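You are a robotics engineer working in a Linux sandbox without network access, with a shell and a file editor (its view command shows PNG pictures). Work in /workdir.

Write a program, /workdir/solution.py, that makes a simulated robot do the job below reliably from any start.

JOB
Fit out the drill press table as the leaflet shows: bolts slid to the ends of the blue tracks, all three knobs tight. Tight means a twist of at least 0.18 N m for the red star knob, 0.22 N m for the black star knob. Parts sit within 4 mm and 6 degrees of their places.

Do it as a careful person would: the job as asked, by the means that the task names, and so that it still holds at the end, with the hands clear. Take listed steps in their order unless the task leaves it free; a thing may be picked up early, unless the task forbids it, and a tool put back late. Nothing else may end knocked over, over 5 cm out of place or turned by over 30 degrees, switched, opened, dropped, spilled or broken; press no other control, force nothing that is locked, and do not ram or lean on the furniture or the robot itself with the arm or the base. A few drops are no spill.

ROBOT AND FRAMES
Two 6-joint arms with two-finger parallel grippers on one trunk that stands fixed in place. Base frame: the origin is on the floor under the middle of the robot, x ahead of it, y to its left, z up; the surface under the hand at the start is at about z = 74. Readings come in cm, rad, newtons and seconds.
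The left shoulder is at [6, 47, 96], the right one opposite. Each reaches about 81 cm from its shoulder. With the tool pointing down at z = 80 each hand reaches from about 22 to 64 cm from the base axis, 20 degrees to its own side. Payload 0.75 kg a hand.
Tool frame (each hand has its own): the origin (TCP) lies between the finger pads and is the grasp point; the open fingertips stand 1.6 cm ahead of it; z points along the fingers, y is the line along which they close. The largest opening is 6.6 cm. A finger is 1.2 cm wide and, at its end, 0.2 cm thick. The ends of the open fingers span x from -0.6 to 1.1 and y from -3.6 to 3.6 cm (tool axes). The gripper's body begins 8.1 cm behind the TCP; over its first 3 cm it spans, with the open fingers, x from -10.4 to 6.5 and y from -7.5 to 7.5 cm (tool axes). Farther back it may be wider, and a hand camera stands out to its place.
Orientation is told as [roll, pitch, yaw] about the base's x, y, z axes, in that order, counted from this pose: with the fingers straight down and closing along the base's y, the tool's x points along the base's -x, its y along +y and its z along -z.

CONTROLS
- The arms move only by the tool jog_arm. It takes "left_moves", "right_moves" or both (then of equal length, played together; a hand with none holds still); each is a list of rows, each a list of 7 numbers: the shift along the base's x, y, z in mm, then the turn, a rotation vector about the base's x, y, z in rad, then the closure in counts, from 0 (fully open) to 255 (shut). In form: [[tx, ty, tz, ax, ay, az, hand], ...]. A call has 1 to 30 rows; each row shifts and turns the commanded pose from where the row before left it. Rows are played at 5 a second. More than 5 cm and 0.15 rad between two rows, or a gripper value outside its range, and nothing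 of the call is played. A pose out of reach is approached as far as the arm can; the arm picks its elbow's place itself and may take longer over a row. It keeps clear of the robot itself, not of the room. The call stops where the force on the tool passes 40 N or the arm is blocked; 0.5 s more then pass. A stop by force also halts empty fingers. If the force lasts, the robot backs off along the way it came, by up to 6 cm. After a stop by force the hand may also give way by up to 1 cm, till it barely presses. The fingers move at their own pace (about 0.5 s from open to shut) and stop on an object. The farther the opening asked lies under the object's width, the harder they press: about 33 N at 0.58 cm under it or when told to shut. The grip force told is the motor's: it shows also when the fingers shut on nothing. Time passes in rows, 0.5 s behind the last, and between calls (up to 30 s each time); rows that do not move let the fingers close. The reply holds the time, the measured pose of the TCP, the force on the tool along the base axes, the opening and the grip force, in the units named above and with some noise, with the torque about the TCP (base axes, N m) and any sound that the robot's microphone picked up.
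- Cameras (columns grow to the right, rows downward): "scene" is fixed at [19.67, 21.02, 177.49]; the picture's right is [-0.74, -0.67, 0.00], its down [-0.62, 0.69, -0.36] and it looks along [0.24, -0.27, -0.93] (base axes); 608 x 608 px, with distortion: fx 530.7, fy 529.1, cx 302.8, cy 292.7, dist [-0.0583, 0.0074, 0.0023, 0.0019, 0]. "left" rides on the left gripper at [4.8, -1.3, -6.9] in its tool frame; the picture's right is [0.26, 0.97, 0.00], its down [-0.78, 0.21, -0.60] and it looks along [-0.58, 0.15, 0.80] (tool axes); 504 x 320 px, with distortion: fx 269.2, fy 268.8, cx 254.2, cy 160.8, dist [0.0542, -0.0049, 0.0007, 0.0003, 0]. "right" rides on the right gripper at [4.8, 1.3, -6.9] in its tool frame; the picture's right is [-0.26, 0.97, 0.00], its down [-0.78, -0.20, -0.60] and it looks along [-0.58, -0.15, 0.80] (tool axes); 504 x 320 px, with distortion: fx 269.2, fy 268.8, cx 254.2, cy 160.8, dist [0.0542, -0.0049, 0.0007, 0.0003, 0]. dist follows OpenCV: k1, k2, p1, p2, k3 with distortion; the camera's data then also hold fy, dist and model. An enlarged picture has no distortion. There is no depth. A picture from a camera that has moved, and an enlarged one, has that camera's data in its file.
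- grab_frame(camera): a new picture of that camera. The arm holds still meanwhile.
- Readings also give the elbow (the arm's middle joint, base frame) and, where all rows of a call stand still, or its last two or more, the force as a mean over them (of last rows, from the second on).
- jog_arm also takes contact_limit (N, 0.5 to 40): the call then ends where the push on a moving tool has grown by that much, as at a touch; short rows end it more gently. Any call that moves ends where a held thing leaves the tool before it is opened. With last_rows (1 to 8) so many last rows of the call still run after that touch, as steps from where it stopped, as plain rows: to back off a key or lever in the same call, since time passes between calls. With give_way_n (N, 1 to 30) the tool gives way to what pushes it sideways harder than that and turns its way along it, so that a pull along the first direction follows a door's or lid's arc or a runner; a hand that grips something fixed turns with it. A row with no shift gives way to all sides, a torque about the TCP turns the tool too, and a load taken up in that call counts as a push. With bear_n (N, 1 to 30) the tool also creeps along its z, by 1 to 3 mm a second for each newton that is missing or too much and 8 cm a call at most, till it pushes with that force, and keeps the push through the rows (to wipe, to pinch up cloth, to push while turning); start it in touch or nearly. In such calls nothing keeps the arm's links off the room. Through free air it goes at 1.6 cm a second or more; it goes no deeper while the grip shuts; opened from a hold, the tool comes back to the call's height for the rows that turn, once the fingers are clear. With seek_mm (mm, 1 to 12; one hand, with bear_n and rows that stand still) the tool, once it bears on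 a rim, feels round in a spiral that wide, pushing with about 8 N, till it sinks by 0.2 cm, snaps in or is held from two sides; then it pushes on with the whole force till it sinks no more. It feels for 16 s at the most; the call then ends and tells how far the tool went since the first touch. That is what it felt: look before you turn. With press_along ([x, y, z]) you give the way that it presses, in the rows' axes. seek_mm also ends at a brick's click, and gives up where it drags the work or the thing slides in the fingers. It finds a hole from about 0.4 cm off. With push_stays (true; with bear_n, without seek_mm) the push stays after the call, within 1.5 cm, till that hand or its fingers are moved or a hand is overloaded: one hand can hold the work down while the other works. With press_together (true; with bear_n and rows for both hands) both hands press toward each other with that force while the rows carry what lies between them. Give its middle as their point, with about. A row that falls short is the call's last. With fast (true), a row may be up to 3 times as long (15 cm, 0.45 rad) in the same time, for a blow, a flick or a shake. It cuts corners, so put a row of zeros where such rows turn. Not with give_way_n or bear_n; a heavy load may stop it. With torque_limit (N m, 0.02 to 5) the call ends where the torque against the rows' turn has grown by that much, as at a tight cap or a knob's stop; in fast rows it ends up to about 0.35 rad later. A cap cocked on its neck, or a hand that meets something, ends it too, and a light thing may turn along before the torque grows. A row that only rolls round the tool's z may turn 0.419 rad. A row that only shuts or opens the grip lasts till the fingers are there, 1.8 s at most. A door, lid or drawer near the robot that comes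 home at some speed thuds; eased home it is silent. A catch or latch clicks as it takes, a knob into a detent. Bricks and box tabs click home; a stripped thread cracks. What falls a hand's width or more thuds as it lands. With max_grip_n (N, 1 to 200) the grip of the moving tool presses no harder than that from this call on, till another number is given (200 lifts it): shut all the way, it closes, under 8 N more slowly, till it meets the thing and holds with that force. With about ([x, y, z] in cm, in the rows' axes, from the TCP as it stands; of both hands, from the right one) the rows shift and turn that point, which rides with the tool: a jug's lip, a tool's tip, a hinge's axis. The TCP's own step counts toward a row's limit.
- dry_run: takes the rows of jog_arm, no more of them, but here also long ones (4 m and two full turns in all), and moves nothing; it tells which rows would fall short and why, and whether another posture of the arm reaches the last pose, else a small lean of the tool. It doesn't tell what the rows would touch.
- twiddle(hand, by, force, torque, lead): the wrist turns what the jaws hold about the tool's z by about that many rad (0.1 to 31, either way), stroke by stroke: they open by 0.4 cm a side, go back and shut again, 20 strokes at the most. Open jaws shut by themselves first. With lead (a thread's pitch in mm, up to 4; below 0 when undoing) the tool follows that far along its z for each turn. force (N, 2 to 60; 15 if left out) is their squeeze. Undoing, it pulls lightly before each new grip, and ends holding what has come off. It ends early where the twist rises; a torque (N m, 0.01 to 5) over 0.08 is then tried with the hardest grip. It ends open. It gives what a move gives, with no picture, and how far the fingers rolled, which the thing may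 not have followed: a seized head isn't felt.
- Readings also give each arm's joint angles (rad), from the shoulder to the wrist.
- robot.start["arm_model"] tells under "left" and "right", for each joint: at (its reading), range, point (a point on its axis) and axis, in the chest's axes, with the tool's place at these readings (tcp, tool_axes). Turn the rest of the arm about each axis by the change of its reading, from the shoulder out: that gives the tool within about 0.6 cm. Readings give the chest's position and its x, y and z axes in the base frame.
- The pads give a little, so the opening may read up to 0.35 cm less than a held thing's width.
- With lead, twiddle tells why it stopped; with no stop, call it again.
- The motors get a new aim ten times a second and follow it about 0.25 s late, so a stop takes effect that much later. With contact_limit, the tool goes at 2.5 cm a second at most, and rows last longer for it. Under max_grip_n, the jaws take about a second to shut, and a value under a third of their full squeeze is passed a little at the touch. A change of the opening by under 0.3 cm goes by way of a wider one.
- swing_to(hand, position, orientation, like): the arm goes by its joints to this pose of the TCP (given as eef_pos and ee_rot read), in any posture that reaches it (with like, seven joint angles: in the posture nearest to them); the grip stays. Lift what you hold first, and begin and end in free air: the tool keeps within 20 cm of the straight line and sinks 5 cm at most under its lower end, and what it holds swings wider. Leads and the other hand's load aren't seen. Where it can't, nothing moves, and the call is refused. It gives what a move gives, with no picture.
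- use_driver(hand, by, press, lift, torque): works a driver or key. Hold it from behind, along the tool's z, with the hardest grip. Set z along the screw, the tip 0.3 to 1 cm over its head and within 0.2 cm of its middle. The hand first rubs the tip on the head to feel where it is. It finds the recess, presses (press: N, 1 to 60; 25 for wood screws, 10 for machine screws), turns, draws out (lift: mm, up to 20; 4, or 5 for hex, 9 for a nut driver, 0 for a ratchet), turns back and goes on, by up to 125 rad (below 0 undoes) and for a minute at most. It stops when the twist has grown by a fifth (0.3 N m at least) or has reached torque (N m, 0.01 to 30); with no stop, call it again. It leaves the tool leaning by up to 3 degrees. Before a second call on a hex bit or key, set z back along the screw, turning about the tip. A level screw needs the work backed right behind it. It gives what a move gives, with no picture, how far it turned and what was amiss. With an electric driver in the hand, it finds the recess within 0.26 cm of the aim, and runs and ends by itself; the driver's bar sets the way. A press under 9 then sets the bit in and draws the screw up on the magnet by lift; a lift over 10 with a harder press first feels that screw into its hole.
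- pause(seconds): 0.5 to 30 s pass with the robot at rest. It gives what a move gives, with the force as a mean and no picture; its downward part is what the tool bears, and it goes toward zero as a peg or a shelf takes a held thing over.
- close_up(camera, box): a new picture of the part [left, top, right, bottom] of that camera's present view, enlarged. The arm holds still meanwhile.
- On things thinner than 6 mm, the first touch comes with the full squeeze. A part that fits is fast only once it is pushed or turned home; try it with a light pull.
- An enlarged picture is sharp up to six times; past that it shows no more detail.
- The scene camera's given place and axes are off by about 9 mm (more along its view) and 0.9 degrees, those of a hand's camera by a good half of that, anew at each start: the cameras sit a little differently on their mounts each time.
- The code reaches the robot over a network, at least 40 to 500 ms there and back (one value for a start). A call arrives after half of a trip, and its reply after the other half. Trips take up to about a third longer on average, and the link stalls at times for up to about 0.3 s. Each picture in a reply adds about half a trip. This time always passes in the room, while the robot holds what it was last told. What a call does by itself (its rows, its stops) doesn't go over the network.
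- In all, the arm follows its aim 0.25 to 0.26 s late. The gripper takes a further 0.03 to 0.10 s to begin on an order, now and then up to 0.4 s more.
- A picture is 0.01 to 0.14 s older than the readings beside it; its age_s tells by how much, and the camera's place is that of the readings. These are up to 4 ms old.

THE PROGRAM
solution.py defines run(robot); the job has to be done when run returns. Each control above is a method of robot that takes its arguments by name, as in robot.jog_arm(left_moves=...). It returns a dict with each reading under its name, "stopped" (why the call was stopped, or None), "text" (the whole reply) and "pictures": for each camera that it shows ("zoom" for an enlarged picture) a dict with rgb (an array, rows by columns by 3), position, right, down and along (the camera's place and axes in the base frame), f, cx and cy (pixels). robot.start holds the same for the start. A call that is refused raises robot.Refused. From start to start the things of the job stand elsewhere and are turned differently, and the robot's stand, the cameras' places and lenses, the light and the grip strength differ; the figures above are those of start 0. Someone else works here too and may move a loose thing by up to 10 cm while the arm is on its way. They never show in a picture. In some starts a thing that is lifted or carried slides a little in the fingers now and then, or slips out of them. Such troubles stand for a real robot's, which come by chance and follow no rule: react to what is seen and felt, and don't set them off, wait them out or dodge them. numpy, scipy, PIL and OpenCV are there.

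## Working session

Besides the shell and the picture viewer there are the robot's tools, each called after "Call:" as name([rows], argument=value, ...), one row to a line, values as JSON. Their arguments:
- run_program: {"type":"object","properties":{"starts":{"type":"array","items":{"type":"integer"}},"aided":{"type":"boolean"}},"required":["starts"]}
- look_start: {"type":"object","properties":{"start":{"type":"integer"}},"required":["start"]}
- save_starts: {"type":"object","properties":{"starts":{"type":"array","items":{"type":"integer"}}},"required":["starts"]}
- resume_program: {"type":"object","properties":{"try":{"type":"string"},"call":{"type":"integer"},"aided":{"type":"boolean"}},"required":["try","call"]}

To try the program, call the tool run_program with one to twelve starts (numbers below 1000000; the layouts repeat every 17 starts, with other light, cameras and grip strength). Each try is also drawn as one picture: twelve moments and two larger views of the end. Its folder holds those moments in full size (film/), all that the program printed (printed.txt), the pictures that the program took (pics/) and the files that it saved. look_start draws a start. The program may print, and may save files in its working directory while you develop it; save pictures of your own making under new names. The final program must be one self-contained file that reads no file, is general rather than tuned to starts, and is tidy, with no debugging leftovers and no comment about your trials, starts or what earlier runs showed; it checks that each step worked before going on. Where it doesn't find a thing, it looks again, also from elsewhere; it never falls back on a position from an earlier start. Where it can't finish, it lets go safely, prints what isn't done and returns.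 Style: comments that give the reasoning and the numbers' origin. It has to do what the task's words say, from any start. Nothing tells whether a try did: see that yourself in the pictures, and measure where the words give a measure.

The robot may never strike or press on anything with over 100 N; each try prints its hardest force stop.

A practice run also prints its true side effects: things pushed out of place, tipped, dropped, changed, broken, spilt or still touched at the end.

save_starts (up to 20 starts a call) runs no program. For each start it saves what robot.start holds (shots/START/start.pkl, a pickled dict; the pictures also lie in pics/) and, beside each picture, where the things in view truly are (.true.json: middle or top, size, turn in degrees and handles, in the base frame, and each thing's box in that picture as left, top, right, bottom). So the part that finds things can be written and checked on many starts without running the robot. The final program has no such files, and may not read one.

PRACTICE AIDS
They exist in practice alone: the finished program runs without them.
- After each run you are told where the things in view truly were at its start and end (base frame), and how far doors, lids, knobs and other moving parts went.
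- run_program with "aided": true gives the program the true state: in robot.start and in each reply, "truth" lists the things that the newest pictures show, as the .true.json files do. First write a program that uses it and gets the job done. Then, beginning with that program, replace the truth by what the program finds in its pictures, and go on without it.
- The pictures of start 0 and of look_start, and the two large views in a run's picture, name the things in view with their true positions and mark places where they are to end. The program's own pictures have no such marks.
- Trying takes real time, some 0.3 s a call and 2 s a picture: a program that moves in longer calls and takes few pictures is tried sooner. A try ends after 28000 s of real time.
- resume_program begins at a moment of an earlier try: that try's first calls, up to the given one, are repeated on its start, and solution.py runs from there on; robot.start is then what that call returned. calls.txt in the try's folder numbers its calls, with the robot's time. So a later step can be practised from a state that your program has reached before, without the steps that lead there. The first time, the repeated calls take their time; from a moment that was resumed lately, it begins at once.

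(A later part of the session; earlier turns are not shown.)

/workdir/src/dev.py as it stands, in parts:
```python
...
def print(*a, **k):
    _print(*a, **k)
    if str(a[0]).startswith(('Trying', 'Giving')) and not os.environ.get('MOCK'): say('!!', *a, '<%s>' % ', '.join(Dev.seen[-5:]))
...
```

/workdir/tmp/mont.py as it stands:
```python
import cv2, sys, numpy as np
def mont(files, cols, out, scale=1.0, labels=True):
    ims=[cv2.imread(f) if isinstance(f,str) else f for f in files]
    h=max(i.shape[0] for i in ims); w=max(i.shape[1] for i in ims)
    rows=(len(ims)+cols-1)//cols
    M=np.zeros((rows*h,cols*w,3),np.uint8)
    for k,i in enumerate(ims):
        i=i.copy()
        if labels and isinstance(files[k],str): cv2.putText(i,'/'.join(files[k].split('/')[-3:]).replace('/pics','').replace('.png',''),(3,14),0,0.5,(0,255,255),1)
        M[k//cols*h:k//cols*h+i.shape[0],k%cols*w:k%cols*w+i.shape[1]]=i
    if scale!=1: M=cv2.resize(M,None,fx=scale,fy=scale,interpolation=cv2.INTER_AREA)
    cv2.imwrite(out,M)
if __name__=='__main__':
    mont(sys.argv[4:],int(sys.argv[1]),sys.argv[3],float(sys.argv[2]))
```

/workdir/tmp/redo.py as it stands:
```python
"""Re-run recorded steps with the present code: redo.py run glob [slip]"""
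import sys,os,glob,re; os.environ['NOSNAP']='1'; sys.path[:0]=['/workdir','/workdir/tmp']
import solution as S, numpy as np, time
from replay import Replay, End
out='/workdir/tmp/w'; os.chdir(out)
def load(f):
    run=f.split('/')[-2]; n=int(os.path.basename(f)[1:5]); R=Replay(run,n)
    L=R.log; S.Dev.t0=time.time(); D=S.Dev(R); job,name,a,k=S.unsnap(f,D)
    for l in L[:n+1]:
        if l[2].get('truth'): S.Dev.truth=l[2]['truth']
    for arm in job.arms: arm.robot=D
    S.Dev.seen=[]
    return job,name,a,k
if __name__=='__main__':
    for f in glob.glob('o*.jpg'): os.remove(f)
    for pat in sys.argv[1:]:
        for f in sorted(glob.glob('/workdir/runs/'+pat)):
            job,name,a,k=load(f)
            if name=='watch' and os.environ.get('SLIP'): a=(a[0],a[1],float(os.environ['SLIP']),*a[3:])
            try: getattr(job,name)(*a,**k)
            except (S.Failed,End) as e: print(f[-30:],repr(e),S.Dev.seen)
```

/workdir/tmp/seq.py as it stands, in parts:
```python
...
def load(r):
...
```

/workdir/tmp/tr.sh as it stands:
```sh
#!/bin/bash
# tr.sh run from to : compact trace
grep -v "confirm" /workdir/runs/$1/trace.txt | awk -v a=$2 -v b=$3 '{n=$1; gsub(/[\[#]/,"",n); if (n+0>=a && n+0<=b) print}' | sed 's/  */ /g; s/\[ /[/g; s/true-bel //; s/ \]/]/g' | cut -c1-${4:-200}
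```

View /workdir/tmp/m.png

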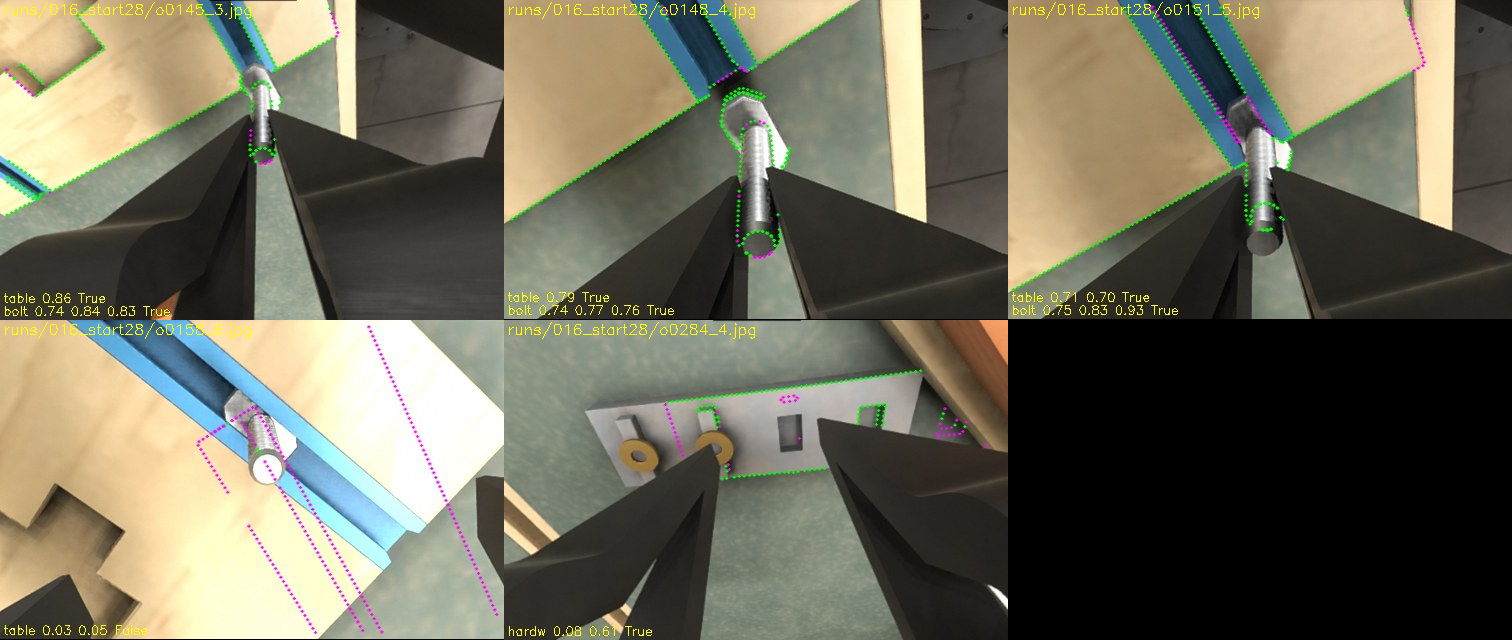

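```bash
cd /workdir; ls runs/016_start28/pics | sed -n '1,200p' | tr '\n' ' ' | cut -c1-1500; cat tmp/crop.py | head -20; cat tmp/path.py | head -40
```

```text
000_left.json 000_left.png 000_right.json 000_right.png 000_scene.json 000_scene.png 009_left.json 009_left.png 011_zoom.json 011_zoom.png 015_right.json 015_right.png 018_zoom.json 018_zoom.png 020_scene.json 020_scene.png 021_scene.json 021_scene.png 022_zoom.json 022_zoom.png 024_zoom.json 024_zoom.png 025_zoom.json 025_zoom.png 026_zoom.json 026_zoom.png 028_zoom.json 028_zoom.png 029_zoom.json 029_zoom.png 030_zoom.json 030_zoom.png 032_zoom.json 032_zoom.png 033_zoom.json 033_zoom.png 034_zoom.json 034_zoom.png 039_left.json 039_left.png 040_zoom.json 040_zoom.png 041_zoom.json 041_zoom.png 042_zoom.json 042_zoom.png 044_zoom.json 044_zoom.png 051_right.json 051_right.png 052_zoom.json 052_zoom.png 060_left.json 060_left.png 064_left.json 064_left.png 072_right.json 072_right.png 076_right.json 076_right.png 085_left.json 085_left.png 087_zoom.json 087_zoom.png 104_left.json 104_left.png 114_right.json 114_right.png 116_zoom.json 116_zoom.png 131_right.json 131_right.png 136_right.json 136_right.png 138_zoom.json 138_zoom.png 147_right.json 147_right.png 151_zoom.json 151_zoom.png 154_zoom.json 154_zoom.png 162_zoom.json 162_zoom.png 167_right.json 167_right.png 169_zoom.json 169_zoom.png 178_right.json 178_right.png 181_zoom.json 181_zoom.png 185_zoom.json 185_zoom.png 193_zoom.json 193_zoom.png 198_zoom.json 198_zoom.png 201_zoom.json 201_zoom.png 205_scene.json 205_scene.png 209_left.json 209_left.png 212_zoom.json 212_zoom.png 219_left.json 219_left.png 222_zoom.jso
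"""crop.py out scale file:x0,y0,x1,y1 ..."""
import sys,cv2,numpy as np,glob
s=float(sys.argv[2]); ims=[]
for a in sys.argv[3:]:
    f,b=a.split(':'); x0,y0,x1,y1=map(int,b.split(',')); ims.append(cv2.resize(cv2.imread(sorted(glob.glob(f))[0])[y0:y1,x0:x1],None,fx=s,fy=s,interpolation=cv2.INTER_CUBIC))
h=max(i.shape[0] for i in ims); cv2.imwrite(sys.argv[1],np.hstack([np.pad(i,((0,h-i.shape[0]),(0,4),(0,0))) for i in ims]))
"""path.py run snapcall ncalls: the held part's miss after each logged call (belief frozen after the snapshot's step)"""
from redo import *
f=sorted(glob.glob('/workdir/runs/%s/s%04d_*.pkl'%(sys.argv[1],int(sys.argv[2]))))[-1]
S.say=S.note=lambda *a:None
job,name,a,k=load(f); getattr(job,name)(*a,**k); arm=a[0]; part=arm.held; seat=a[1]; L=arm.robot.r.log; n=arm.robot.r.i
for i in range(n+1,n+1+int(sys.argv[3])):
    nm,kw,d=L[i]
    if nm!='jog_arm': print(i,nm); continue
    q0=arm.q.copy(); arm.note(d); rows=np.array(kw[arm.side+'_moves'])
    t=S.truth_for(part) if d.get('truth') else None
    print(i,len(rows),'miss',seat.miss(part)[:3],np.degrees(seat.miss(part)[3:]).round(1),'dq',np.rint((arm.q-q0)/S.TICK).astype(int),'F',np.round(d[arm.side+'_force']),'spare %.1f'%arm.chain.spare(arm.pose()),d['stopped'] or '')
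```

View /workdir/runs/016_start28/film.png

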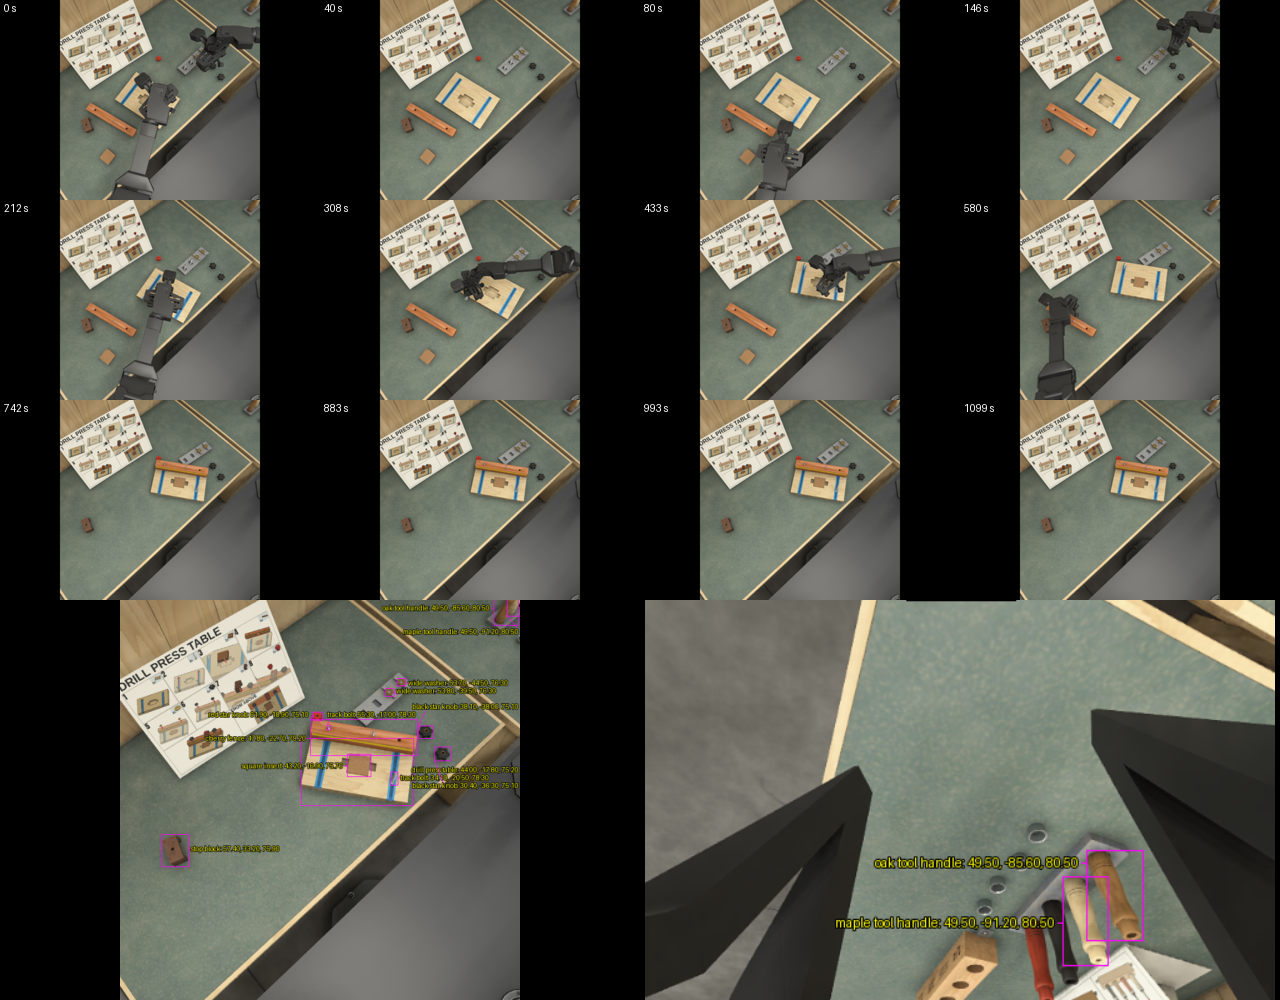

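```bash
cd /workdir; python3 tmp/crop.py tmp/m.png 3 runs/016_start28/pics/181_zoom.png:170,40,320,270 runs/016_start28/pics/185_zoom.png:170,40,320,270 runs/016_start28/pics/193_zoom.png:190,40,340,270; cd tmp; python3 - <<'E'
import pickle,numpy as np
L=pickle.load(open('/workdir/runs/016_start28/log.pkl','rb'))
for i in range(141,160):
    n,k,d=L[i]
    t=[(x['name'][:5],x['centre'],x['yaw'],x['tilt']) for x in d.get('truth',[]) if 'bolt' in x['name'] or 'press' in x['name']]
    print(i,n,len(k.get('right_moves',[])),np.round(d.get('right_eef_pos',[0]),2),np.round(d.get('right_force',[0])),d.get('right_finger_gap'),t)
E
```

```text
141 jog_arm 4 [ 47.92 -30.18  79.73] [5. 1. 6.] 0.64 [('drill', [42.1, -11.1, 75.2], -164.0, 0), ('track', [53.0, -14.4, 78.3], 15.0, 0), ('track', [47.7, -30.2, 77.2], -88.0, 0)]
142 jog_arm 6 [ 47.96 -30.08  86.67] [-1. -1. -9.] 0.64 [('drill', [42.1, -11.1, 75.2], -164.0, 0), ('track', [53.0, -14.4, 78.3], 15.0, 0), ('track', [47.7, -30.1, 84.1], -88.0, 0)]
143 swing_to 0 [ 47.96 -30.03  86.71] [ 4.  2. -1.] 0.64 [('drill', [42.1, -11.1, 75.2], -164.0, 0), ('track', [53.0, -14.4, 78.3], 15.0, 0), ('track', [47.7, -30.0, 84.2], -88.0, 0)]
144 jog_arm 25 [30.32 -4.89 84.82] [1. 3. 6.] 0.64 [('drill', [42.1, -11.1, 75.2], -164.0, 0), ('track', [53.0, -14.4, 78.3], 15.0, 0), ('track', [30.3, -5.2, 82.3], 17.0, 0)]
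145 grab_frame 0 [0] [0] None [('drill', [42.1, -11.1, 75.2], -164.0, 0), ('track', [53.0, -14.4, 78.3], 15.0, 0), ('track', [30.3, -5.2, 82.3], 17.0, 0)]
146 jog_arm 12 [29.79 -2.57 82.04] [ 8. 18. -4.] 0.64 [('drill', [42.1, -11.1, 75.2], -164.0, 0), ('track', [53.0, -14.4, 78.3], 15.0, 0), ('track', [29.8, -2.9, 79.5], 15.0, 1)]
147 jog_arm 10 [29.9  -2.95 82.04] [ 9. 18. -4.] 0.64 [('drill', [42.1, -11.1, 75.2], -164.0, 0), ('track', [53.0, -14.4, 78.3], 15.0, 0), ('track', [29.9, -3.2, 79.5], 15.0, 1)]
148 close_up 0 [0] [0] None [('drill', [42.1, -11.1, 75.2], -164.0, 0), ('track', [53.0, -14.4, 78.3], 15.0, 0), ('track', [29.9, -3.2, 79.5], 15.0, 1)]
149 jog_arm 11 [30.08 -3.5  80.83] [ 9. 17. -2.] 0.64 [('drill', [42.1, -11.1, 75.2], -164.0, 0), ('track', [53.0, -14.4, 78.3], 15.0, 0), ('track', [30.1, -3.8, 78.3], 15.0, 1)]
150 jog_arm 4 [30.32 -4.6  80.85] [ 9. 18. -4.] 0.64 [('drill', [42.1, -11.1, 75.2], -164.0, 0), ('track', [53.0, -14.4, 78.3], 15.0, 0), ('track', [30.3, -4.9, 78.3], 15.0, 1)]
151 close_up 0 [0] [0] None [('drill', [42.1, -11.1, 75.2], -164.0, 0), ('track', [53.0, -14.4, 78.3], 15.0, 0), ('track', [30.3, -4.9, 78.3], 15.0, 1)]
152 jog_arm 21 [ 34.31 -20.14  80.89] [ 11.  13. -12.] 0.62 [('drill', [43.9, -17.8, 75.2], -143.0, 0), ('track', [55.2, -17.0, 78.3], 36.0, 0), ('track', [34.2, -20.5, 78.4], 31.0, 3)]
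153 jog_arm 2 [ 34.31 -20.18  80.87] [ 5.  6. -2.] 0.62 [('drill', [44.0, -17.8, 75.2], -143.0, 0), ('track', [55.2, -17.1, 78.3], 36.0, 0), ('track', [34.2, -20.5, 78.4], 31.0, 3)]
154 jog_arm 4 [ 34.31 -20.17  80.87] [-1. -1. -1.] 2.42 [('drill', [44.0, -17.8, 75.2], -143.0, 0), ('track', [55.2, -17.1, 78.3], 36.0, 0), ('track', [34.1, -20.5, 78.3], 33.0, 0)]
155 jog_arm 5 [ 34.29 -20.07  84.76] [-1. -2. -9.] 2.42 [('drill', [44.0, -17.8, 75.2], -143.0, 0), ('track', [55.2, -17.1, 78.3], 36.0, 0), ('track', [34.1, -20.5, 78.3], 33.0, 0)]
156 jog_arm 4 [ 34.33 -20.01  84.83] [-1. -2. -8.] 6.58 [('drill', [44.0, -17.8, 75.2], -143.0, 0), ('track', [55.2, -17.1, 78.3], 36.0, 0), ('track', [34.1, -20.5, 78.3], 33.0, 0)]
157 jog_arm 3 [ 34.43 -19.48  86.17] [-1. -2. -9.] 6.58 [('drill', [44.0, -17.8, 75.2], -143.0, 0), ('track', [55.2, -17.1, 78.3], 36.0, 0), ('track', [34.1, -20.5, 78.3], 33.0, 0)]
158 close_up 0 [0] [0] None [('drill', [44.0, -17.8, 75.2], -143.0, 0), ('track', [55.2, -17.1, 78.3], 36.0, 0), ('track', [34.1, -20.5, 78.3], 33.0, 0)]
159 jog_arm 0 [ 34.47 -19.38  86.37] [ 4.  3. -7.] 6.58 [('drill', [44.0, -17.8, 75.2], -143.0, 0), ('track', [55.2, -17.1, 78.3], 36.0, 0), ('track', [34.1, -20.5, 78.3], 33.0, 0)]
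```

View /workdir/tmp/m.png

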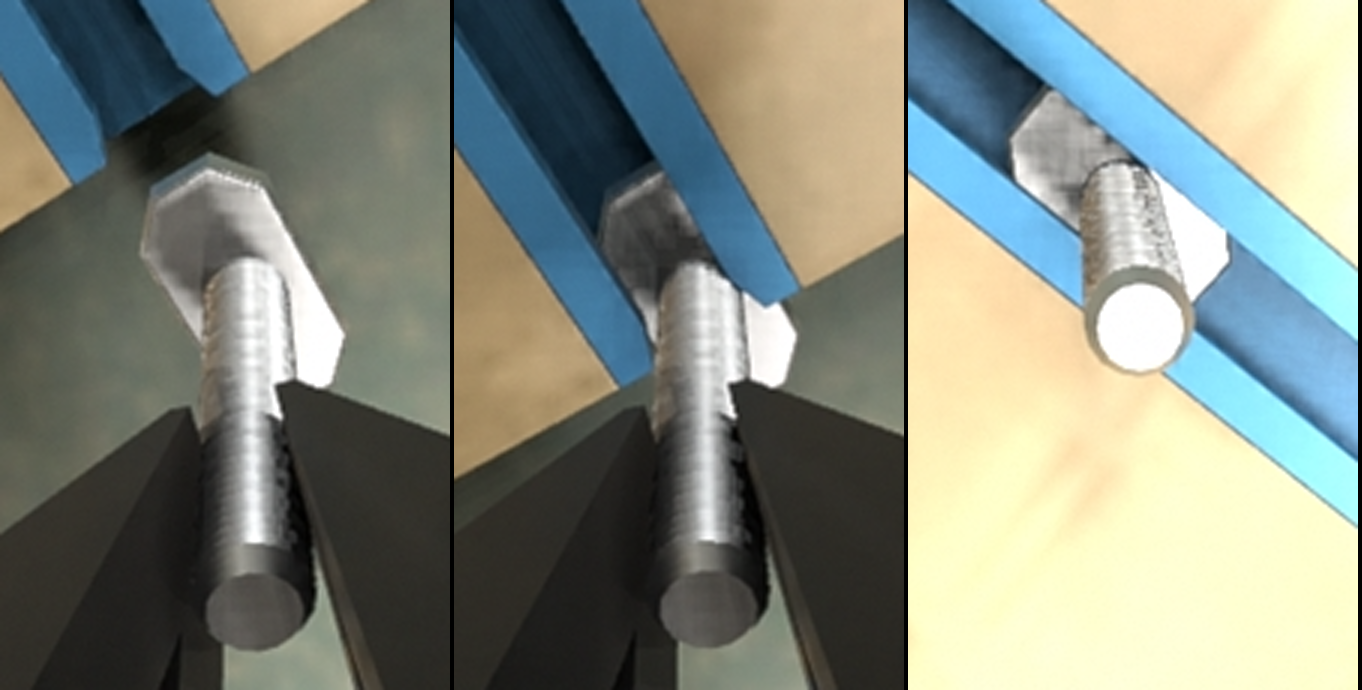

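```bash
cd /workdir; tmp/tr.sh 016_start25 0 330 180 | grep -v tighten | head -70
```

```text
[9 t21] calibrate True [0.01 0.64 -0.24] <finge 1.00, finge 0.89>
[14 t27] calibrate True [-0.44 -0.2 -0.39] <finge 1.00, finge 0.99>
[37 t90] survey tab 0.6/1 har 0.9/0 fen 0.7/0 ins 0.5/1 sto 0.7/1 bla 0.9/0 bla 0.7/0 red 1.0/1 leaf True off [-22 2 -4 25 14 -24] [-11 -7 -1 75 -51 15] <inser -1.00, stop -1.00, b
[37 t90] route [-6. -9. 0.] ['black knob'] <>
[50 t130] grasp left black knob True gap 3.53 lean 36 miss [-0. 0.01 -0.09] <black 0.75, black 0.80>
[54 t138] watch miss [-0.07 -0.24 3.97] [-4. 2. 0.] hand [-0.06 -0.03 0.3] F [5. -2. 5.] [-0.06 0.03 0.23] y-1 tilt 1 <black 0.63 0.75>
[57 t146] watch miss [0.1 0.11 0.66] [1. -0. 0.] hand [-0.04 -0.04 0.19] F [-2. 1. 5.] [-0.16 0.06 0.14] y-1 tilt 5 <black 0.59 0.66 0.62>
[59 t152] watch miss [0. 0.03 -0.05] [-0. 0. 0.] hand [-0.04 -0.04 0.15] F [-11. 3. 8.] [-0.13 0.1 0.14] y-0 tilt 4 <black 0.59 0.59 0.62>
[65 t164] inspect False [-32.14 -0.98 -5.13] black knob bel [1.92 -17. 1.1] y-90 t0.0 | [-0.15 0.13 -0.] y0 tilt 0 <black 0.87>
[65 t164] set_aside black knob bel [1.92 -17. 1.1] y-90 t0.0 | [-0.15 0.13 -0.] y0 tilt 0 <>
[65 t164] route [-6. -9. 0.] [] <>
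[74 t188] grasp left table True gap 5.40 lean 0 miss [0.03 -0.04 0.02] <table 0.70 0.73, table 0.88>
[84 t202] pull tab 0.2/1 har 0.8/1 fen 0.8/0 ins 0.5/1 sto 0.9/1 bla 0.8/0 bla 0.6/1 red 1.0/1 leaf True off [-16 -6 5 20 10 -12] [-10 -8 0 75 -51 14] <table 0.92>
[84 t202] route [0. 0. 0.] [] <>
[94 t236] grasp right bolt True gap 0.64 lean 25 miss [0.04 0.03 0.07] <hardw 0.91, bolt 0.79, hardw 0.85, bolt 0.92>
[98 t241] watch miss [-0.03 -0.23 4.06] [-0. 0. -0.] hand [-0.08 -0.01 -0.12] F [4. 6. 6.] [0.02 0.04 -0.06] y0 tilt 0 <bolt 0.86, table 0.70 0.70>
[100 t246] watch miss [-0. -0.05 0.67] [-0. -0. -1.] hand [-0.1 -0.01 -0.09] F [6. 6. 5.] [0.01 0.01 -0.07] y1 tilt 0 <bolt 0.91, table 1.00>
[102 t250] watch miss [-0.01 0.11 -0.02] [0. -1. -0.] hand [-0.12 -0.01 -0.07] F [14. 19. 8.] [0.01 0.07 0.02] y1 tilt 1 <bolt 0.92, table 1.00>
[108 t258] inspect False [-11.51 -13.15 0.82] bolt bel [-2.01 -6.91 5.1] y150 t0.0 | [-0. 0.07 0.] y2 tilt 0 <table 1.00, bolt 0.94>
[108 t258] set_aside bolt bel [-2.01 -6.91 5.1] y150 t0.0 | [-0. 0.07 0.] y2 tilt 0 <>
[120 t289] grasp left bolt True gap 0.63 lean 0 miss [0.02 -0.06 -0.02] <table 0.81, bolt 0.95, table 0.84, bolt 0.95>
[124 t294] watch miss [0.06 3.69 4.05] [-0. -0. 0.] hand [-0.06 0. 0.04] F [3. -3. 6.] [0.04 0.13 0.07] y1 tilt 0 <bolt 0.75, table 0.76>
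[127 t302] watch miss [0. -0.03 1.26] [0. 0. -1.] hand [-0.04 0. -0.01] F [4. -3. 6.] [0.13 0.12 -0.03] y1 tilt 0 <bolt 0.81, table 0.49 0.49>
[130 t309] watch miss [-0.05 1.61 -0.05] [0. -1. 0.] hand [-0.05 0.01 0.] F [16. -12. -3.] [-0.14 -0.09 -0.03] y1 tilt 1 <bolt 0.93, table 0.67 0.69>
[137 t325] inspect True [-0.05 -0.06 0.01] bolt bel [9.45 6.18 4.29] y-179 t0.0 | [-0.03 0.18 0.01] y0 tilt 0 <table 0.76, bolt 0.93>
[149 t357] grasp right bolt True gap 0.60 lean 31 miss [0.09 -0. 0.14] <hardw 0.88, bolt 0.70 0.70, hardw 0.92, bolt 0.95>
[153 t363] watch miss [0.1 9.05 3.89] [0. -0. 0.] hand [-0.11 -0.01 -0.1] F [1. 0. 5.] [-0.03 0.03 -0.07] y-0 tilt 0 <bolt 0.87, table 0.99>
 #154 jog_arm stops so far: 1, the hardest at 40 N | stopped in row 18 (right hand): the force on the tool passed its limit at 40 N (the readings are from after the stop); the comm
[155 t368] watch miss [-0.01 -0.43 2.17] [1. -1. -0.] hand [-0.12 -0.01 -0.09] F [-17. -21. -3.] [0.1 0.01 0.05] y-1 tilt 2 <bolt 0.88, table 1.00>
 #156 jog_arm stops so far: 2, the hardest at 40 N | stopped in row 5 (right hand): the force on the tool passed its limit at 40 N (the readings are from after the stop); the comma
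[158 t374] watch miss [0.13 1.09 2.1] [-2. -1. 0.] hand [-0.12 -0.01 -0.08] F [22. 25. -6.] [0.04 0.05 0.02] y-0 tilt 2 <bolt 0.88, table 0.99>
 #160 jog_arm stops so far: 3, the hardest at 40 N | stopped in row 6 (right hand): the force on the tool passed its limit at 40 N (the readings are from after the stop); the comma
[161 t378] watch miss [0.07 -1.52 4.53] [-1. -2. -4.] hand [-0.13 -0.01 -0.07] F [-3. -3. -2.] [0.12 0.13 0.] y-5 tilt 2 <bolt 0.55 0.81, table -1.00>
[164 t386] watch miss [0.21 0.94 2.07] [-5. -0. -5.] hand [-0. -0.01 0.08] F [17. 20. -6.] [0.07 0.1 0.17] y-2 tilt 1 <bolt 0.73 0.87, table 1.00>
 #166 jog_arm stops so far: 4, the hardest at 40 N | stopped in row 9 (right hand): the force on the tool passed its limit at 40 N (the readings are from after the stop); the comma
[167 t392] watch miss [0.23 -0.9 3.59] [-1. -1. -1.] hand [-0.01 -0.01 0.09] F [-7. -6. -2.] [0.08 0.14 0.14] y-2 tilt 2 <bolt 0.87, table -1.00>
 #168 jog_arm stops so far: 5, the hardest at 40 N | stopped in row 8 (right hand): the force on the tool passed its limit at 40 N (the readings are from after the stop); the comma
 #169 jog_arm stops so far: 6, the hardest at 40 N | stopped in row 5 (right hand): the force on the tool passed its limit at 40 N (the readings are from after the stop); the comma
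[170 t397] watch miss [0.06 -0.97 4.97] [-3. -2. -0.] hand [-0.01 -0.01 0.1] F [-7. -7. -2.] [0.06 0.16 0.16] y-2 tilt 2 <bolt 0.87, table -1.00>
 #172 jog_arm stops so far: 7, the hardest at 40 N | stopped in row 14 (right hand): the force on the tool passed its limit at 40 N (the readings are from after the stop); the comm
[173 t402] watch miss [0.14 -0.98 4.19] [-1. -1. -0.] hand [-0. -0.01 0.1] F [-1. 0. -1.] [0.03 0.17 0.14] y-2 tilt 2 <bolt 0.89, table -1.00>
[176 t410] watch miss [0.03 1.55 1.97] [-1. -0. -0.] hand [0. -0.01 0.13] F [6. 6. 4.] [0.01 0.05 -0.04] y-5 tilt 1 <bolt 0.81, table 0.97>
 #178 jog_arm stops so far: 8, the hardest at 40 N | stopped in row 6 (right hand): the force on the tool passed its limit at 40 N (the readings are from after the stop); the comma
[179 t414] watch miss [0. -1.07 4.41] [-1. -2. -0.] hand [-0.01 -0.01 0.16] F [-18. -20. -3.] [0.08 0.13 0.02] y-5 tilt 2 <bolt 0.75, table -1.00>
[182 t422] watch miss [0. 1.04 2.19] [-2. -0. -0.] hand [-0.01 -0.01 0.15] F [23. 24. -5.] [0.06 0.13 0.04] y-5 tilt 2 <bolt 0.83, table 0.99>
[183 t424] !! Trying again: the bolt does not go into its track. <>
[183 t424] recover False missing []
[188 t431] watch miss [0.01 9.11 3.96] [0. 0. -0.] hand [-0.01 -0.01 0.17] F [3. 3. 6.] [0.02 0.13 -0.03] y-4 tilt 1 <bolt 0.85, table 0.93>
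 #189 jog_arm stops so far: 9, the hardest at 40 N | stopped in row 18 (right hand): the force on the tool passed its limit at 40 N (the readings are from after the stop); the comm
[190 t436] watch miss [0.04 -0.67 2.63] [1. -1. 0.] hand [-0.01 -0.01 0.16] F [-19. -22. -2.] [0.01 0.17 -0.] y-4 tilt 2 <bolt 0.81, table -1.00>
 #191 jog_arm stops so far: 10, the hardest at 40 N | stopped in row 5 (right hand): the force on the tool passed its limit at 40 N (the readings are from after the stop); the comm
[193 t443] watch miss [-0.05 1.28 1.93] [-2. -0. -0.] hand [-0. -0.01 0.14] F [21. 23. -6.] [0.07 0.04 -0.01] y-4 tilt 2 <bolt 0.83, table 0.97>
 #195 jog_arm stops so far: 11, the hardest at 40 N | stopped in row 6 (right hand): the force on the tool passed its limit at 40 N (the readings are from after the stop); the comm
[196 t447] watch miss [0.1 -1.3 4.29] [-1. -1. -0.] hand [0. -0.01 0.14] F [-19. -20. -2.] [0.01 0.2 -0.07] y-4 tilt 2 <bolt 0.79, table -1.00>
[199 t454] watch miss [0. 0.98 2.1] [-3. -0. -0.] hand [0.01 -0. 0.13] F [14. 14. -7.] [0.1 0.05 -0.07] y-4 tilt 2 <bolt 0.85, table 0.99>
 #201 jog_arm stops so far: 12, the hardest at 40 N | stopped in row 6 (right hand): the force on the tool passed its limit at 40 N (the readings are from after the stop); the comm
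[202 t458] watch miss [0.06 -1.59 4.52] [-1. -2. -0.] hand [0.01 -0. 0.13] F [-19. -21. -3.] [0.07 0.14 -0.09] y-4 tilt 2 <bolt 0.75 0.83 0.84, table -1.00>
 #203 jog_arm stops so far: 13, the hardest at 40 N | stopped in row 4 (right hand): the force on the tool passed its limit at 40 N (the readings are from after the stop); the comm
 #204 jog_arm stops so far: 14, the hardest at 40 N | stopped in row 5 (right hand): the force on the tool passed its limit at 40 N (the readings are from after the stop); the comm
[205 t464] watch miss [0.27 -2.09 7.63] [-4. -3. -0.] hand [0.02 -0. 0.12] F [-13. -14. -3.] [0.1 0.01 0.] y-4 tilt 5 <bolt 0.82, table -1.00>
 #207 jog_arm stops so far: 15, the hardest at 40 N | stopped in row 12 (right hand): the force on the tool passed its limit at 40 N (the readings are from after the stop); the com
[208 t470] watch miss [0.05 -0.93 4.66] [-1. -2. -0.] hand [0.02 -0. 0.12] F [-19. -21. -3.] [0.08 0.04 -0.03] y-4 tilt 2 <bolt 0.78, table -1.00>
[211 t476] watch miss [0.11 1.08 2.11] [-2. -0. -0.] hand [0.02 -0. 0.12] F [22. 25. -5.] [0.04 0.06 -0.09] y-3 tilt 1 <bolt 0.87, table 1.00>
 #213 jog_arm stops so far: 16, the hardest at 40 N | stopped in row 7 (right hand): the force on the tool passed its limit at 40 N (the readings are from after the stop); the comm
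[214 t480] watch miss [0.06 -1.27 4.1] [-1. -1. -0.] hand [0.03 0. 0.11] F [-19. -19. -2.] [0.08 0.01 -0.07] y-4 tilt 1 <bolt 0.82, table -1.00>
[217 t487] watch miss [0.14 1.16 2.05] [-2. -0. -0.] hand [0.03 0. 0.11] F [22. 24. -6.] [0. -0.02 -0.02] y-3 tilt 1 <bolt 0.87, table 1.00>
[218 t489] !! Trying again: the bolt does not go into its track. <>
[218 t489] recover False missing []
[223 t496] watch miss [-0.05 9.04 3.96] [-0. -0. 0.] hand [0.03 0. 0.12] F [4. 4. 5.] [-0.01 0.01 -0.04] y-3 tilt 1 <bolt 0.92, table 0.97>
 #224 jog_arm stops so far: 17, the hardest at 40 N | stopped in row 18 (right hand): the force on the tool passed its limit at 40 N (the readings are from after the stop); the com
```

```bash
cd /workdir; tmp/tr.sh 016_start30 0 330 180 | grep -v tighten | head -40; echo ------; tmp/tr.sh 016_start3 0 260 180 | grep -v tighten | head -45
```

```text
[9 t22] calibrate True [0.16 0.21 -0.18] <finge 0.99, finge 0.99>
[14 t29] calibrate True [-0.13 0.12 -0.17] <finge 1.00, finge 1.00>
[65 t148] survey tab 0.5/1 har 0.7/0 fen 0.7/1 ins 0.7/1 sto 0.6/0 bla 0.6/1 bla 0.9/1 red 0.8/1 leaf True off [0 12 -10 -45 39 -10] [2 9 -16 19 -25 90] <inser -1.00, stop -1.00, b
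[65 t148] route [-7.5 -16.5 0.] ['red knob'] <>
[73 t173] grasp right red knob True gap 2.63 lean 0 miss [-0.07 -0.03 0.09] <red k 1.00, red k 0.80>
[77 t179] watch miss [-0.05 0.05 4.23] [1. 2. -0.] hand [0.08 0.01 -0.16] F [3. 2. 5.] [-0.11 0.5 -0.13] y-0 tilt 0 <red k 0.88>
[80 t186] watch miss [0. -0.02 0.55] [0. -0. 0.] hand [0.05 0. -0.11] F [3. -0. 5.] [-0.06 0.52 -0.05] y0 tilt 3 <red k 0.84>
[82 t189] watch miss [0.14 0. 0.06] [-0. -0. -0.] hand [0.05 0. -0.1] F [2. -0. 11.] [-0.04 0.55 -0.06] y0 tilt 2 <red k 0.82>
[88 t198] inspect False [75.93 7.14 -4.7] red knob bel [-43.94 -6.98 1.1] y-61 t0.0 | [-0.01 0.49 0.] y1 tilt 0 <red k 0.95>
[88 t198] set_aside red knob bel [-43.94 -6.98 1.1] y-61 t0.0 | [-0.01 0.49 0.] y1 tilt 0 <>
[88 t198] route [-7.5 -16.5 0.] [] <>
[96 t224] !! Trying again: the table is not where it was. <table 0.12 0.27>
[96 t224] recover False missing ['table']
[105 t247] recognise table False <table 0.12 0.27, table 0.03 0.27, table 0.02 0.38>
[108 t257] relocate table bel [-0. -0. 1.2] y0 t0.0 | [0. 0. -0.] y0 tilt 0 <>
[108 t257] !! Trying again: there is no place for the table where the hands reach all its seats. <>
[108 t257] recover False missing []
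[110 t270] !! Trying again: there is no place for the table where the hands reach all its seats. <>
[110 t270] recover True missing []
[112 t279] !! Trying again: there is no place for the table where the hands reach all its seats. <>
[112 t279] recover False missing []
[114 t288] !! Trying again: there is no place for the table where the hands reach all its seats. <>
[114 t288] recover False missing []
[116 t297] !! Trying again: there is no place for the table where the hands reach all its seats. <>
[116 t297] recover True missing []
[118 t307] !! Trying again: there is no place for the table where the hands reach all its seats. <>
[118 t307] recover False missing []
[120 t316] !! Giving up: there is no place for the table where the hands reach all its seats. <>
[120 t316] recover True missing []
------
[9 t22] calibrate True [-0.18 0.01 0.82] <finge 1.00, finge 1.00>
[14 t29] calibrate True [-0.26 0.28 -0.18] <finge 1.00, finge 1.00>
[40 t97] survey tab 0.9/-0 har 0.8/-0 fen 1.0/-0 sto 1.0/-0 bla 0.7/-1 bla 0.7/-0 red 0.7/0 leaf True off [-10 -3 -7 31 -40 76] [-13 1 -3 32 -38 44] <fence -1.00, stop -1.00, black
[40 t97] route [-12. -9. 0.] ['fence'] <>
[46 t121] !! Trying again: the fence is not where it was. <fence 0.01 0.05>
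[46 t121] recover False missing ['fence']
[54 t138] recognise fence False <fence 0.01 0.05, fence 0.16 0.01, fence -1.00 0.07>
[58 t147] relocate fence bel [-31.89 -0.95 2.74] y-52 t0.1 | [0.06 0.02 0.06] y-0 tilt 0 <>
[58 t147] route [-12. -9. 0.] [] <>
[67 t179] grasp left table True gap 5.43 lean 0 miss [-0.03 -0.08 0.03] <table 0.72 0.71, table 0.76>
[77 t198] pull tab 0.8/-0 har 0.9/-0 fen 0.9/0 sto 0.9/-0 bla 0.8/-1 bla 0.7/-0 red 0.8/0 leaf True off [-9 -4 -5 33 -42 76] [-13 1 -3 32 -38 43] <table 0.93>
[77 t198] route [0. 0. 0.] [] <>
[89 t235] grasp right bolt True gap 0.62 lean 25 miss [-0. -0.01 0.11] <hardw 0.83, bolt 0.75 0.76, hardw 0.92, bolt 0.95>
[93 t241] watch miss [0.27 8.92 3.63] [0. -0. -1.] hand [0.04 -0.01 -0.13] F [-3. -4. 4.] [-0.04 -0.07 -0.] y-1 tilt 0 <bolt 0.82, table 0.76>
[96 t250] watch miss [-0.01 -0.14 1.23] [0. 0. -0.] hand [0.02 -0.01 -0.12] F [1. 4. 5.] [-0. -0.06 -0.01] y-1 tilt 0 <bolt 0.86, table 0.75 0.75>
[99 t258] watch miss [-0.14 1.11 -0.09] [-1. -1. 0.] hand [0.01 -0.01 -0.1] F [-8. -14. 5.] [-0.03 -0.05 0.02] y-1 tilt 1 <bolt 0.82, table 0.76>
[106 t272] inspect False [-0.09 -4.76 -0.01] bolt bel [-9.57 1.48 4.27] y2 t0.4 | [0.04 -3.31 0.03] y-1 tilt 0 <table 0.14 0.60, bolt 0.99>
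[113 t296] grasp left bolt False gap 2.80 lean 0 miss [3.67 -1.98 -7.04] <table 0.58 0.83, bolt 0.24 0.58>
[117 t304] !! Trying again: the bolt is not where it was. <table 0.76, bolt 0.17 0.22>
[117 t304] recover False missing ['bolt']
[127 t322] recognise bolt False <bolt 0.17 0.22, table 0.90, bolt 0.17 0.21, table 0.84, bolt 0.10 0.41>
[135 t340] recognise bolt False <table 0.93, bolt 0.13 0.17, table 0.86, bolt 0.07 0.37>
[142 t352] relocate bolt bel [1.9 18.27 2.71] y144 t0.1 | [6.8 0.85 0.49] y61 tilt 0 <>
[146 t369] !! Trying again: the bolt is not where it was. <bolt 0.13 0.41>
[146 t369] recover False missing ['bolt']
[154 t387] recognise bolt False <bolt 0.13 0.41, bolt 0.10 0.19, bolt 0.37 0.23>
[166 t418] recognise bolt False <table 0.91, bolt 0.08 0.10, table 0.87, bolt 0.11 0.35>
[173 t429] relocate bolt bel [15.19 24.08 2.71] y-41 t0.0 | [-6.49 -4.96 0.49] y66 tilt 0 <>
[177 t445] !! Trying again: the bolt is not where it was. <bolt 0.36 0.38>
[177 t445] recover True missing ['bolt']
[185 t464] recognise bolt True <bolt 0.36 0.38, bolt 0.35 0.48, bolt 0.22 0.56>
[185 t464] relocate bolt bel [16.6 23.62 2.71] y-47 t0.0 | [-7.91 -4.51 0.49] y72 tilt 0 <>
[189 t473] !! Trying again: the bolt is not where it was. <bolt 0.31 0.30>
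[189 t473] recover False missing ['bolt']
[197 t492] recognise bolt True <bolt 0.31 0.30, bolt 0.18 0.27, bolt 0.60 0.64>
[197 t492] relocate bolt bel [16.64 23.46 2.72] y-35 t0.0 | [-7.95 -4.35 0.48] y60 tilt 0 <>
[206 t516] grasp right bolt False gap 2.78 lean 25 miss [0.08 -0.07 0.08] <bolt 0.25 0.57, bolt 0.19 0.32>
[213 t528] !! Trying again: the bolt is not where it was. <bolt 0.47 0.42, bolt 0.13 0.24>
[213 t528] recover False missing ['bolt']
[222 t549] recognise bolt False <bolt 0.47 0.42, bolt 0.13 0.24, bolt 0.32 0.09, bolt 0.30 0.38>
[233 t576] recognise bolt False <table 0.92, bolt 0.14 0.15, table 0.87, bolt 0.07 0.38>
[240 t589] relocate bolt bel [1.66 18.05 2.71] y170 t0.0 | [7.04 1.06 0.49] y35 tilt 0 <>
[244 t605] !! Trying again: the bolt is not where it was. <bolt 0.18 0.21>
[244 t605] recover True missing ['bolt']
[252 t622] recognise bolt False <bolt 0.18 0.21, bolt 0.18 0.24, bolt 0.32 0.31>
```

```bash
cd /workdir; cat > tmp/lg.py <<'E'
"""lg.py run from to side names..: readings and truth per call"""
import pickle,sys,numpy as np
L=pickle.load(open('/workdir/runs/%s/log.pkl'%sys.argv[1],'rb')); s=sys.argv[4]
for i in range(int(sys.argv[2]),int(sys.argv[3])+1):
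    n,k,d=L[i]
    if s+'_eef_pos' not in d: print(i,n); continue
    t=' '.join('%s%s y%.0f t%s'%(x['name'][:3],x['centre'],x['yaw'],x['tilt']) for x in d.get('truth',[]) if any(w in x['name'] for w in sys.argv[5:]))
    print(i,n[:5],len(k.get(s+'_moves',[])),d[s+'_eef_pos'],np.round(d[s+'_force']).astype(int),d[s+'_finger_gap'],t,(d.get('stopped') or '')[:20])
E
python3 tmp/lg.py 016_start3 94 106 right bolt press | cut -c1-200; python3 tmp/lg.py 016_start30 86 110 left press| cut -c1-160; python3 tmp/mont.py 3 1 tmp/m.png runs/016_start3/o0099* runs/016_start3/o0106* runs/016_start3/o0117* runs/016_start30/o009[0-6]* runs/016_start30/o010*; ls runs/016_start30/o009[0-6]* runs/016_start30/o010*
```

```text
94 jog_a 20 [28.84, 13.71, 82.11] [1 3 5] 0.62 dri[36.3, 1.8, 75.2] y-107 t0 tra[28.4, 14.2, 79.4] y-108 t1 tra[52.5, -15.5, 77.2] y-90 t0 
95 jog_a 11 [28.85, 13.69, 82.27] [1 4 5] 0.62 dri[36.3, 1.8, 75.2] y-107 t0 tra[28.4, 14.2, 79.6] y-108 t0 tra[52.5, -15.5, 77.2] y-90 t0 
96 close_up
97 jog_a 10 [29.75, 13.63, 80.95] [2 9 8] 0.62 dri[36.3, 1.8, 75.2] y-107 t0 tra[29.3, 14.1, 78.3] y-108 t0 tra[52.5, -15.5, 77.2] y-90 t0 
98 jog_a 5 [30.09, 13.52, 80.95] [ -8 -14   5] 0.62 dri[36.3, 1.8, 75.2] y-107 t0 tra[29.7, 14.0, 78.3] y-108 t1 tra[52.5, -15.5, 77.2] y-90 t0 
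99 close_up
100 jog_a 17 [41.85, 9.76, 80.85] [-19 -29   2] 0.61 dri[38.9, 0.5, 75.2] y-115 t0 tra[41.4, 10.0, 78.3] y-114 t4 tra[52.5, -15.5, 77.2] y-90 t0 
101 jog_a 2 [41.85, 9.75, 80.82] [15 27  1] 0.61 dri[38.9, 0.5, 75.2] y-115 t0 tra[41.5, 10.0, 78.3] y-115 t4 tra[52.5, -15.5, 77.2] y-90 t0 
102 jog_a 4 [41.89, 9.8, 81.08] [ 4 10  0] 2.44 dri[38.9, 0.5, 75.2] y-115 t0 tra[41.3, 9.9, 78.3] y-114 t0 tra[52.5, -15.5, 77.2] y-90 t0 
103 jog_a 7 [41.71, 9.34, 85.14] [17 29 -4] 2.44 dri[38.9, 0.5, 75.2] y-115 t0 tra[41.3, 9.9, 78.3] y-114 t0 tra[52.5, -15.5, 77.2] y-90 t0 
104 jog_a 4 [41.68, 9.3, 85.18] [ 4  8 -6] 6.56 dri[38.9, 0.5, 75.2] y-115 t0 tra[41.3, 9.9, 78.3] y-114 t0 tra[52.5, -15.5, 77.2] y-90 t0 
105 jog_a 3 [39.14, 6.83, 85.19] [15 26 -4] 6.56 dri[38.9, 0.5, 75.2] y-115 t0 tra[41.3, 9.9, 78.3] y-114 t0 tra[52.5, -15.5, 77.2] y-90 t0 
106 close_up
86 jog_a 0 [22.48, 67.21, 99.91] [ 1  2 -1] 6.59 dri[48.1, 8.1, 75.2] y79 t0 
87 jog_a 0 [22.48, 67.21, 99.91] [1 1 0] 6.59 dri[48.1, 8.1, 75.2] y79 t0 
88 close_up
89 jog_a 0 [22.5, 67.2, 99.94] [0 1 0] 6.59 dri[48.1, 8.1, 75.2] y79 t0 
90 swing 0 [22.5, 67.2, 99.94] [1 1 0] 6.59 dri[48.1, 8.1, 75.2] y79 t0 
91 jog_a 0 [22.5, 67.2, 99.95] [1 2 0] 6.59 dri[48.1, 8.1, 75.2] y79 t0 
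92 swing 0 [22.55, 67.16, 99.96] [-7 -5 -3] 6.59 dri[48.1, 8.1, 75.2] y79 t0 
93 jog_a 30 [56.39, 12.53, 82.99] [6 0 4] 6.59 dri[53.2, 5.0, 75.2] y78 t0 
94 jog_a 1 [56.37, 12.52, 82.94] [4 0 5] 6.59 dri[54.0, 4.6, 75.2] y78 t0 
95 jog_a 4 [56.35, 12.52, 82.88] [1 0 5] 6.59 dri[54.0, 4.6, 75.2] y78 t0 
96 grab_frame
97 jog_a 4 [56.25, 12.49, 82.71] [-1  1  4] 6.59 dri[54.0, 4.6, 75.2] y78 t0 
98 jog_a 0 [56.24, 12.49, 82.66] [-1  1  4] 6.59 dri[54.0, 4.6, 75.2] y78 t0 
99 jog_a 3 [56.34, 12.44, 84.11] [ 20 -10  -8] 6.59 dri[54.0, 4.6, 75.2] y78 t0 
100 swing 0 [56.29, 12.44, 84.1] [ 6 -3 -1] 6.59 dri[54.0, 4.6, 75.2] y78 t0 
101 jog_a 24 [39.64, 8.14, 94.18] [ 17 -19   1] 6.59 dri[54.0, 4.6, 75.2] y78 t0 
102 close_up
103 swing 0 [39.59, 8.16, 94.22] [0 0 0] 6.59 dri[54.0, 4.6, 75.2] y78 t0 
104 jog_a 18 [46.92, 15.55, 94.33] [-9  6  0] 6.59 dri[54.0, 4.6, 75.2] y78 t0 
105 close_up
106 swing 0 [46.9, 15.6, 94.32] [-9  5 -6] 6.59 dri[54.0, 4.6, 75.2] y78 t0 
107 jog_a 30 [22.97, 67.41, 99.77] [ 8 10  4] 6.59 dri[54.0, 4.6, 75.2] y78 t0 
108 grab_frame
109 jog_a 4 [22.89, 67.36, 99.76] [5 6 1] 6.59 dri[54.0, 4.6, 75.2] y78 t0 
110 jog_a 0 [22.89, 67.36, 99.76] [ 5  6 -1] 6.59 dri[54.0, 4.6, 75.2] y78 t0 
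runs/016_start30/o0096_5.jpg
runs/016_start30/o0102_6.jpg
runs/016_start30/o0105_7.jpg
```

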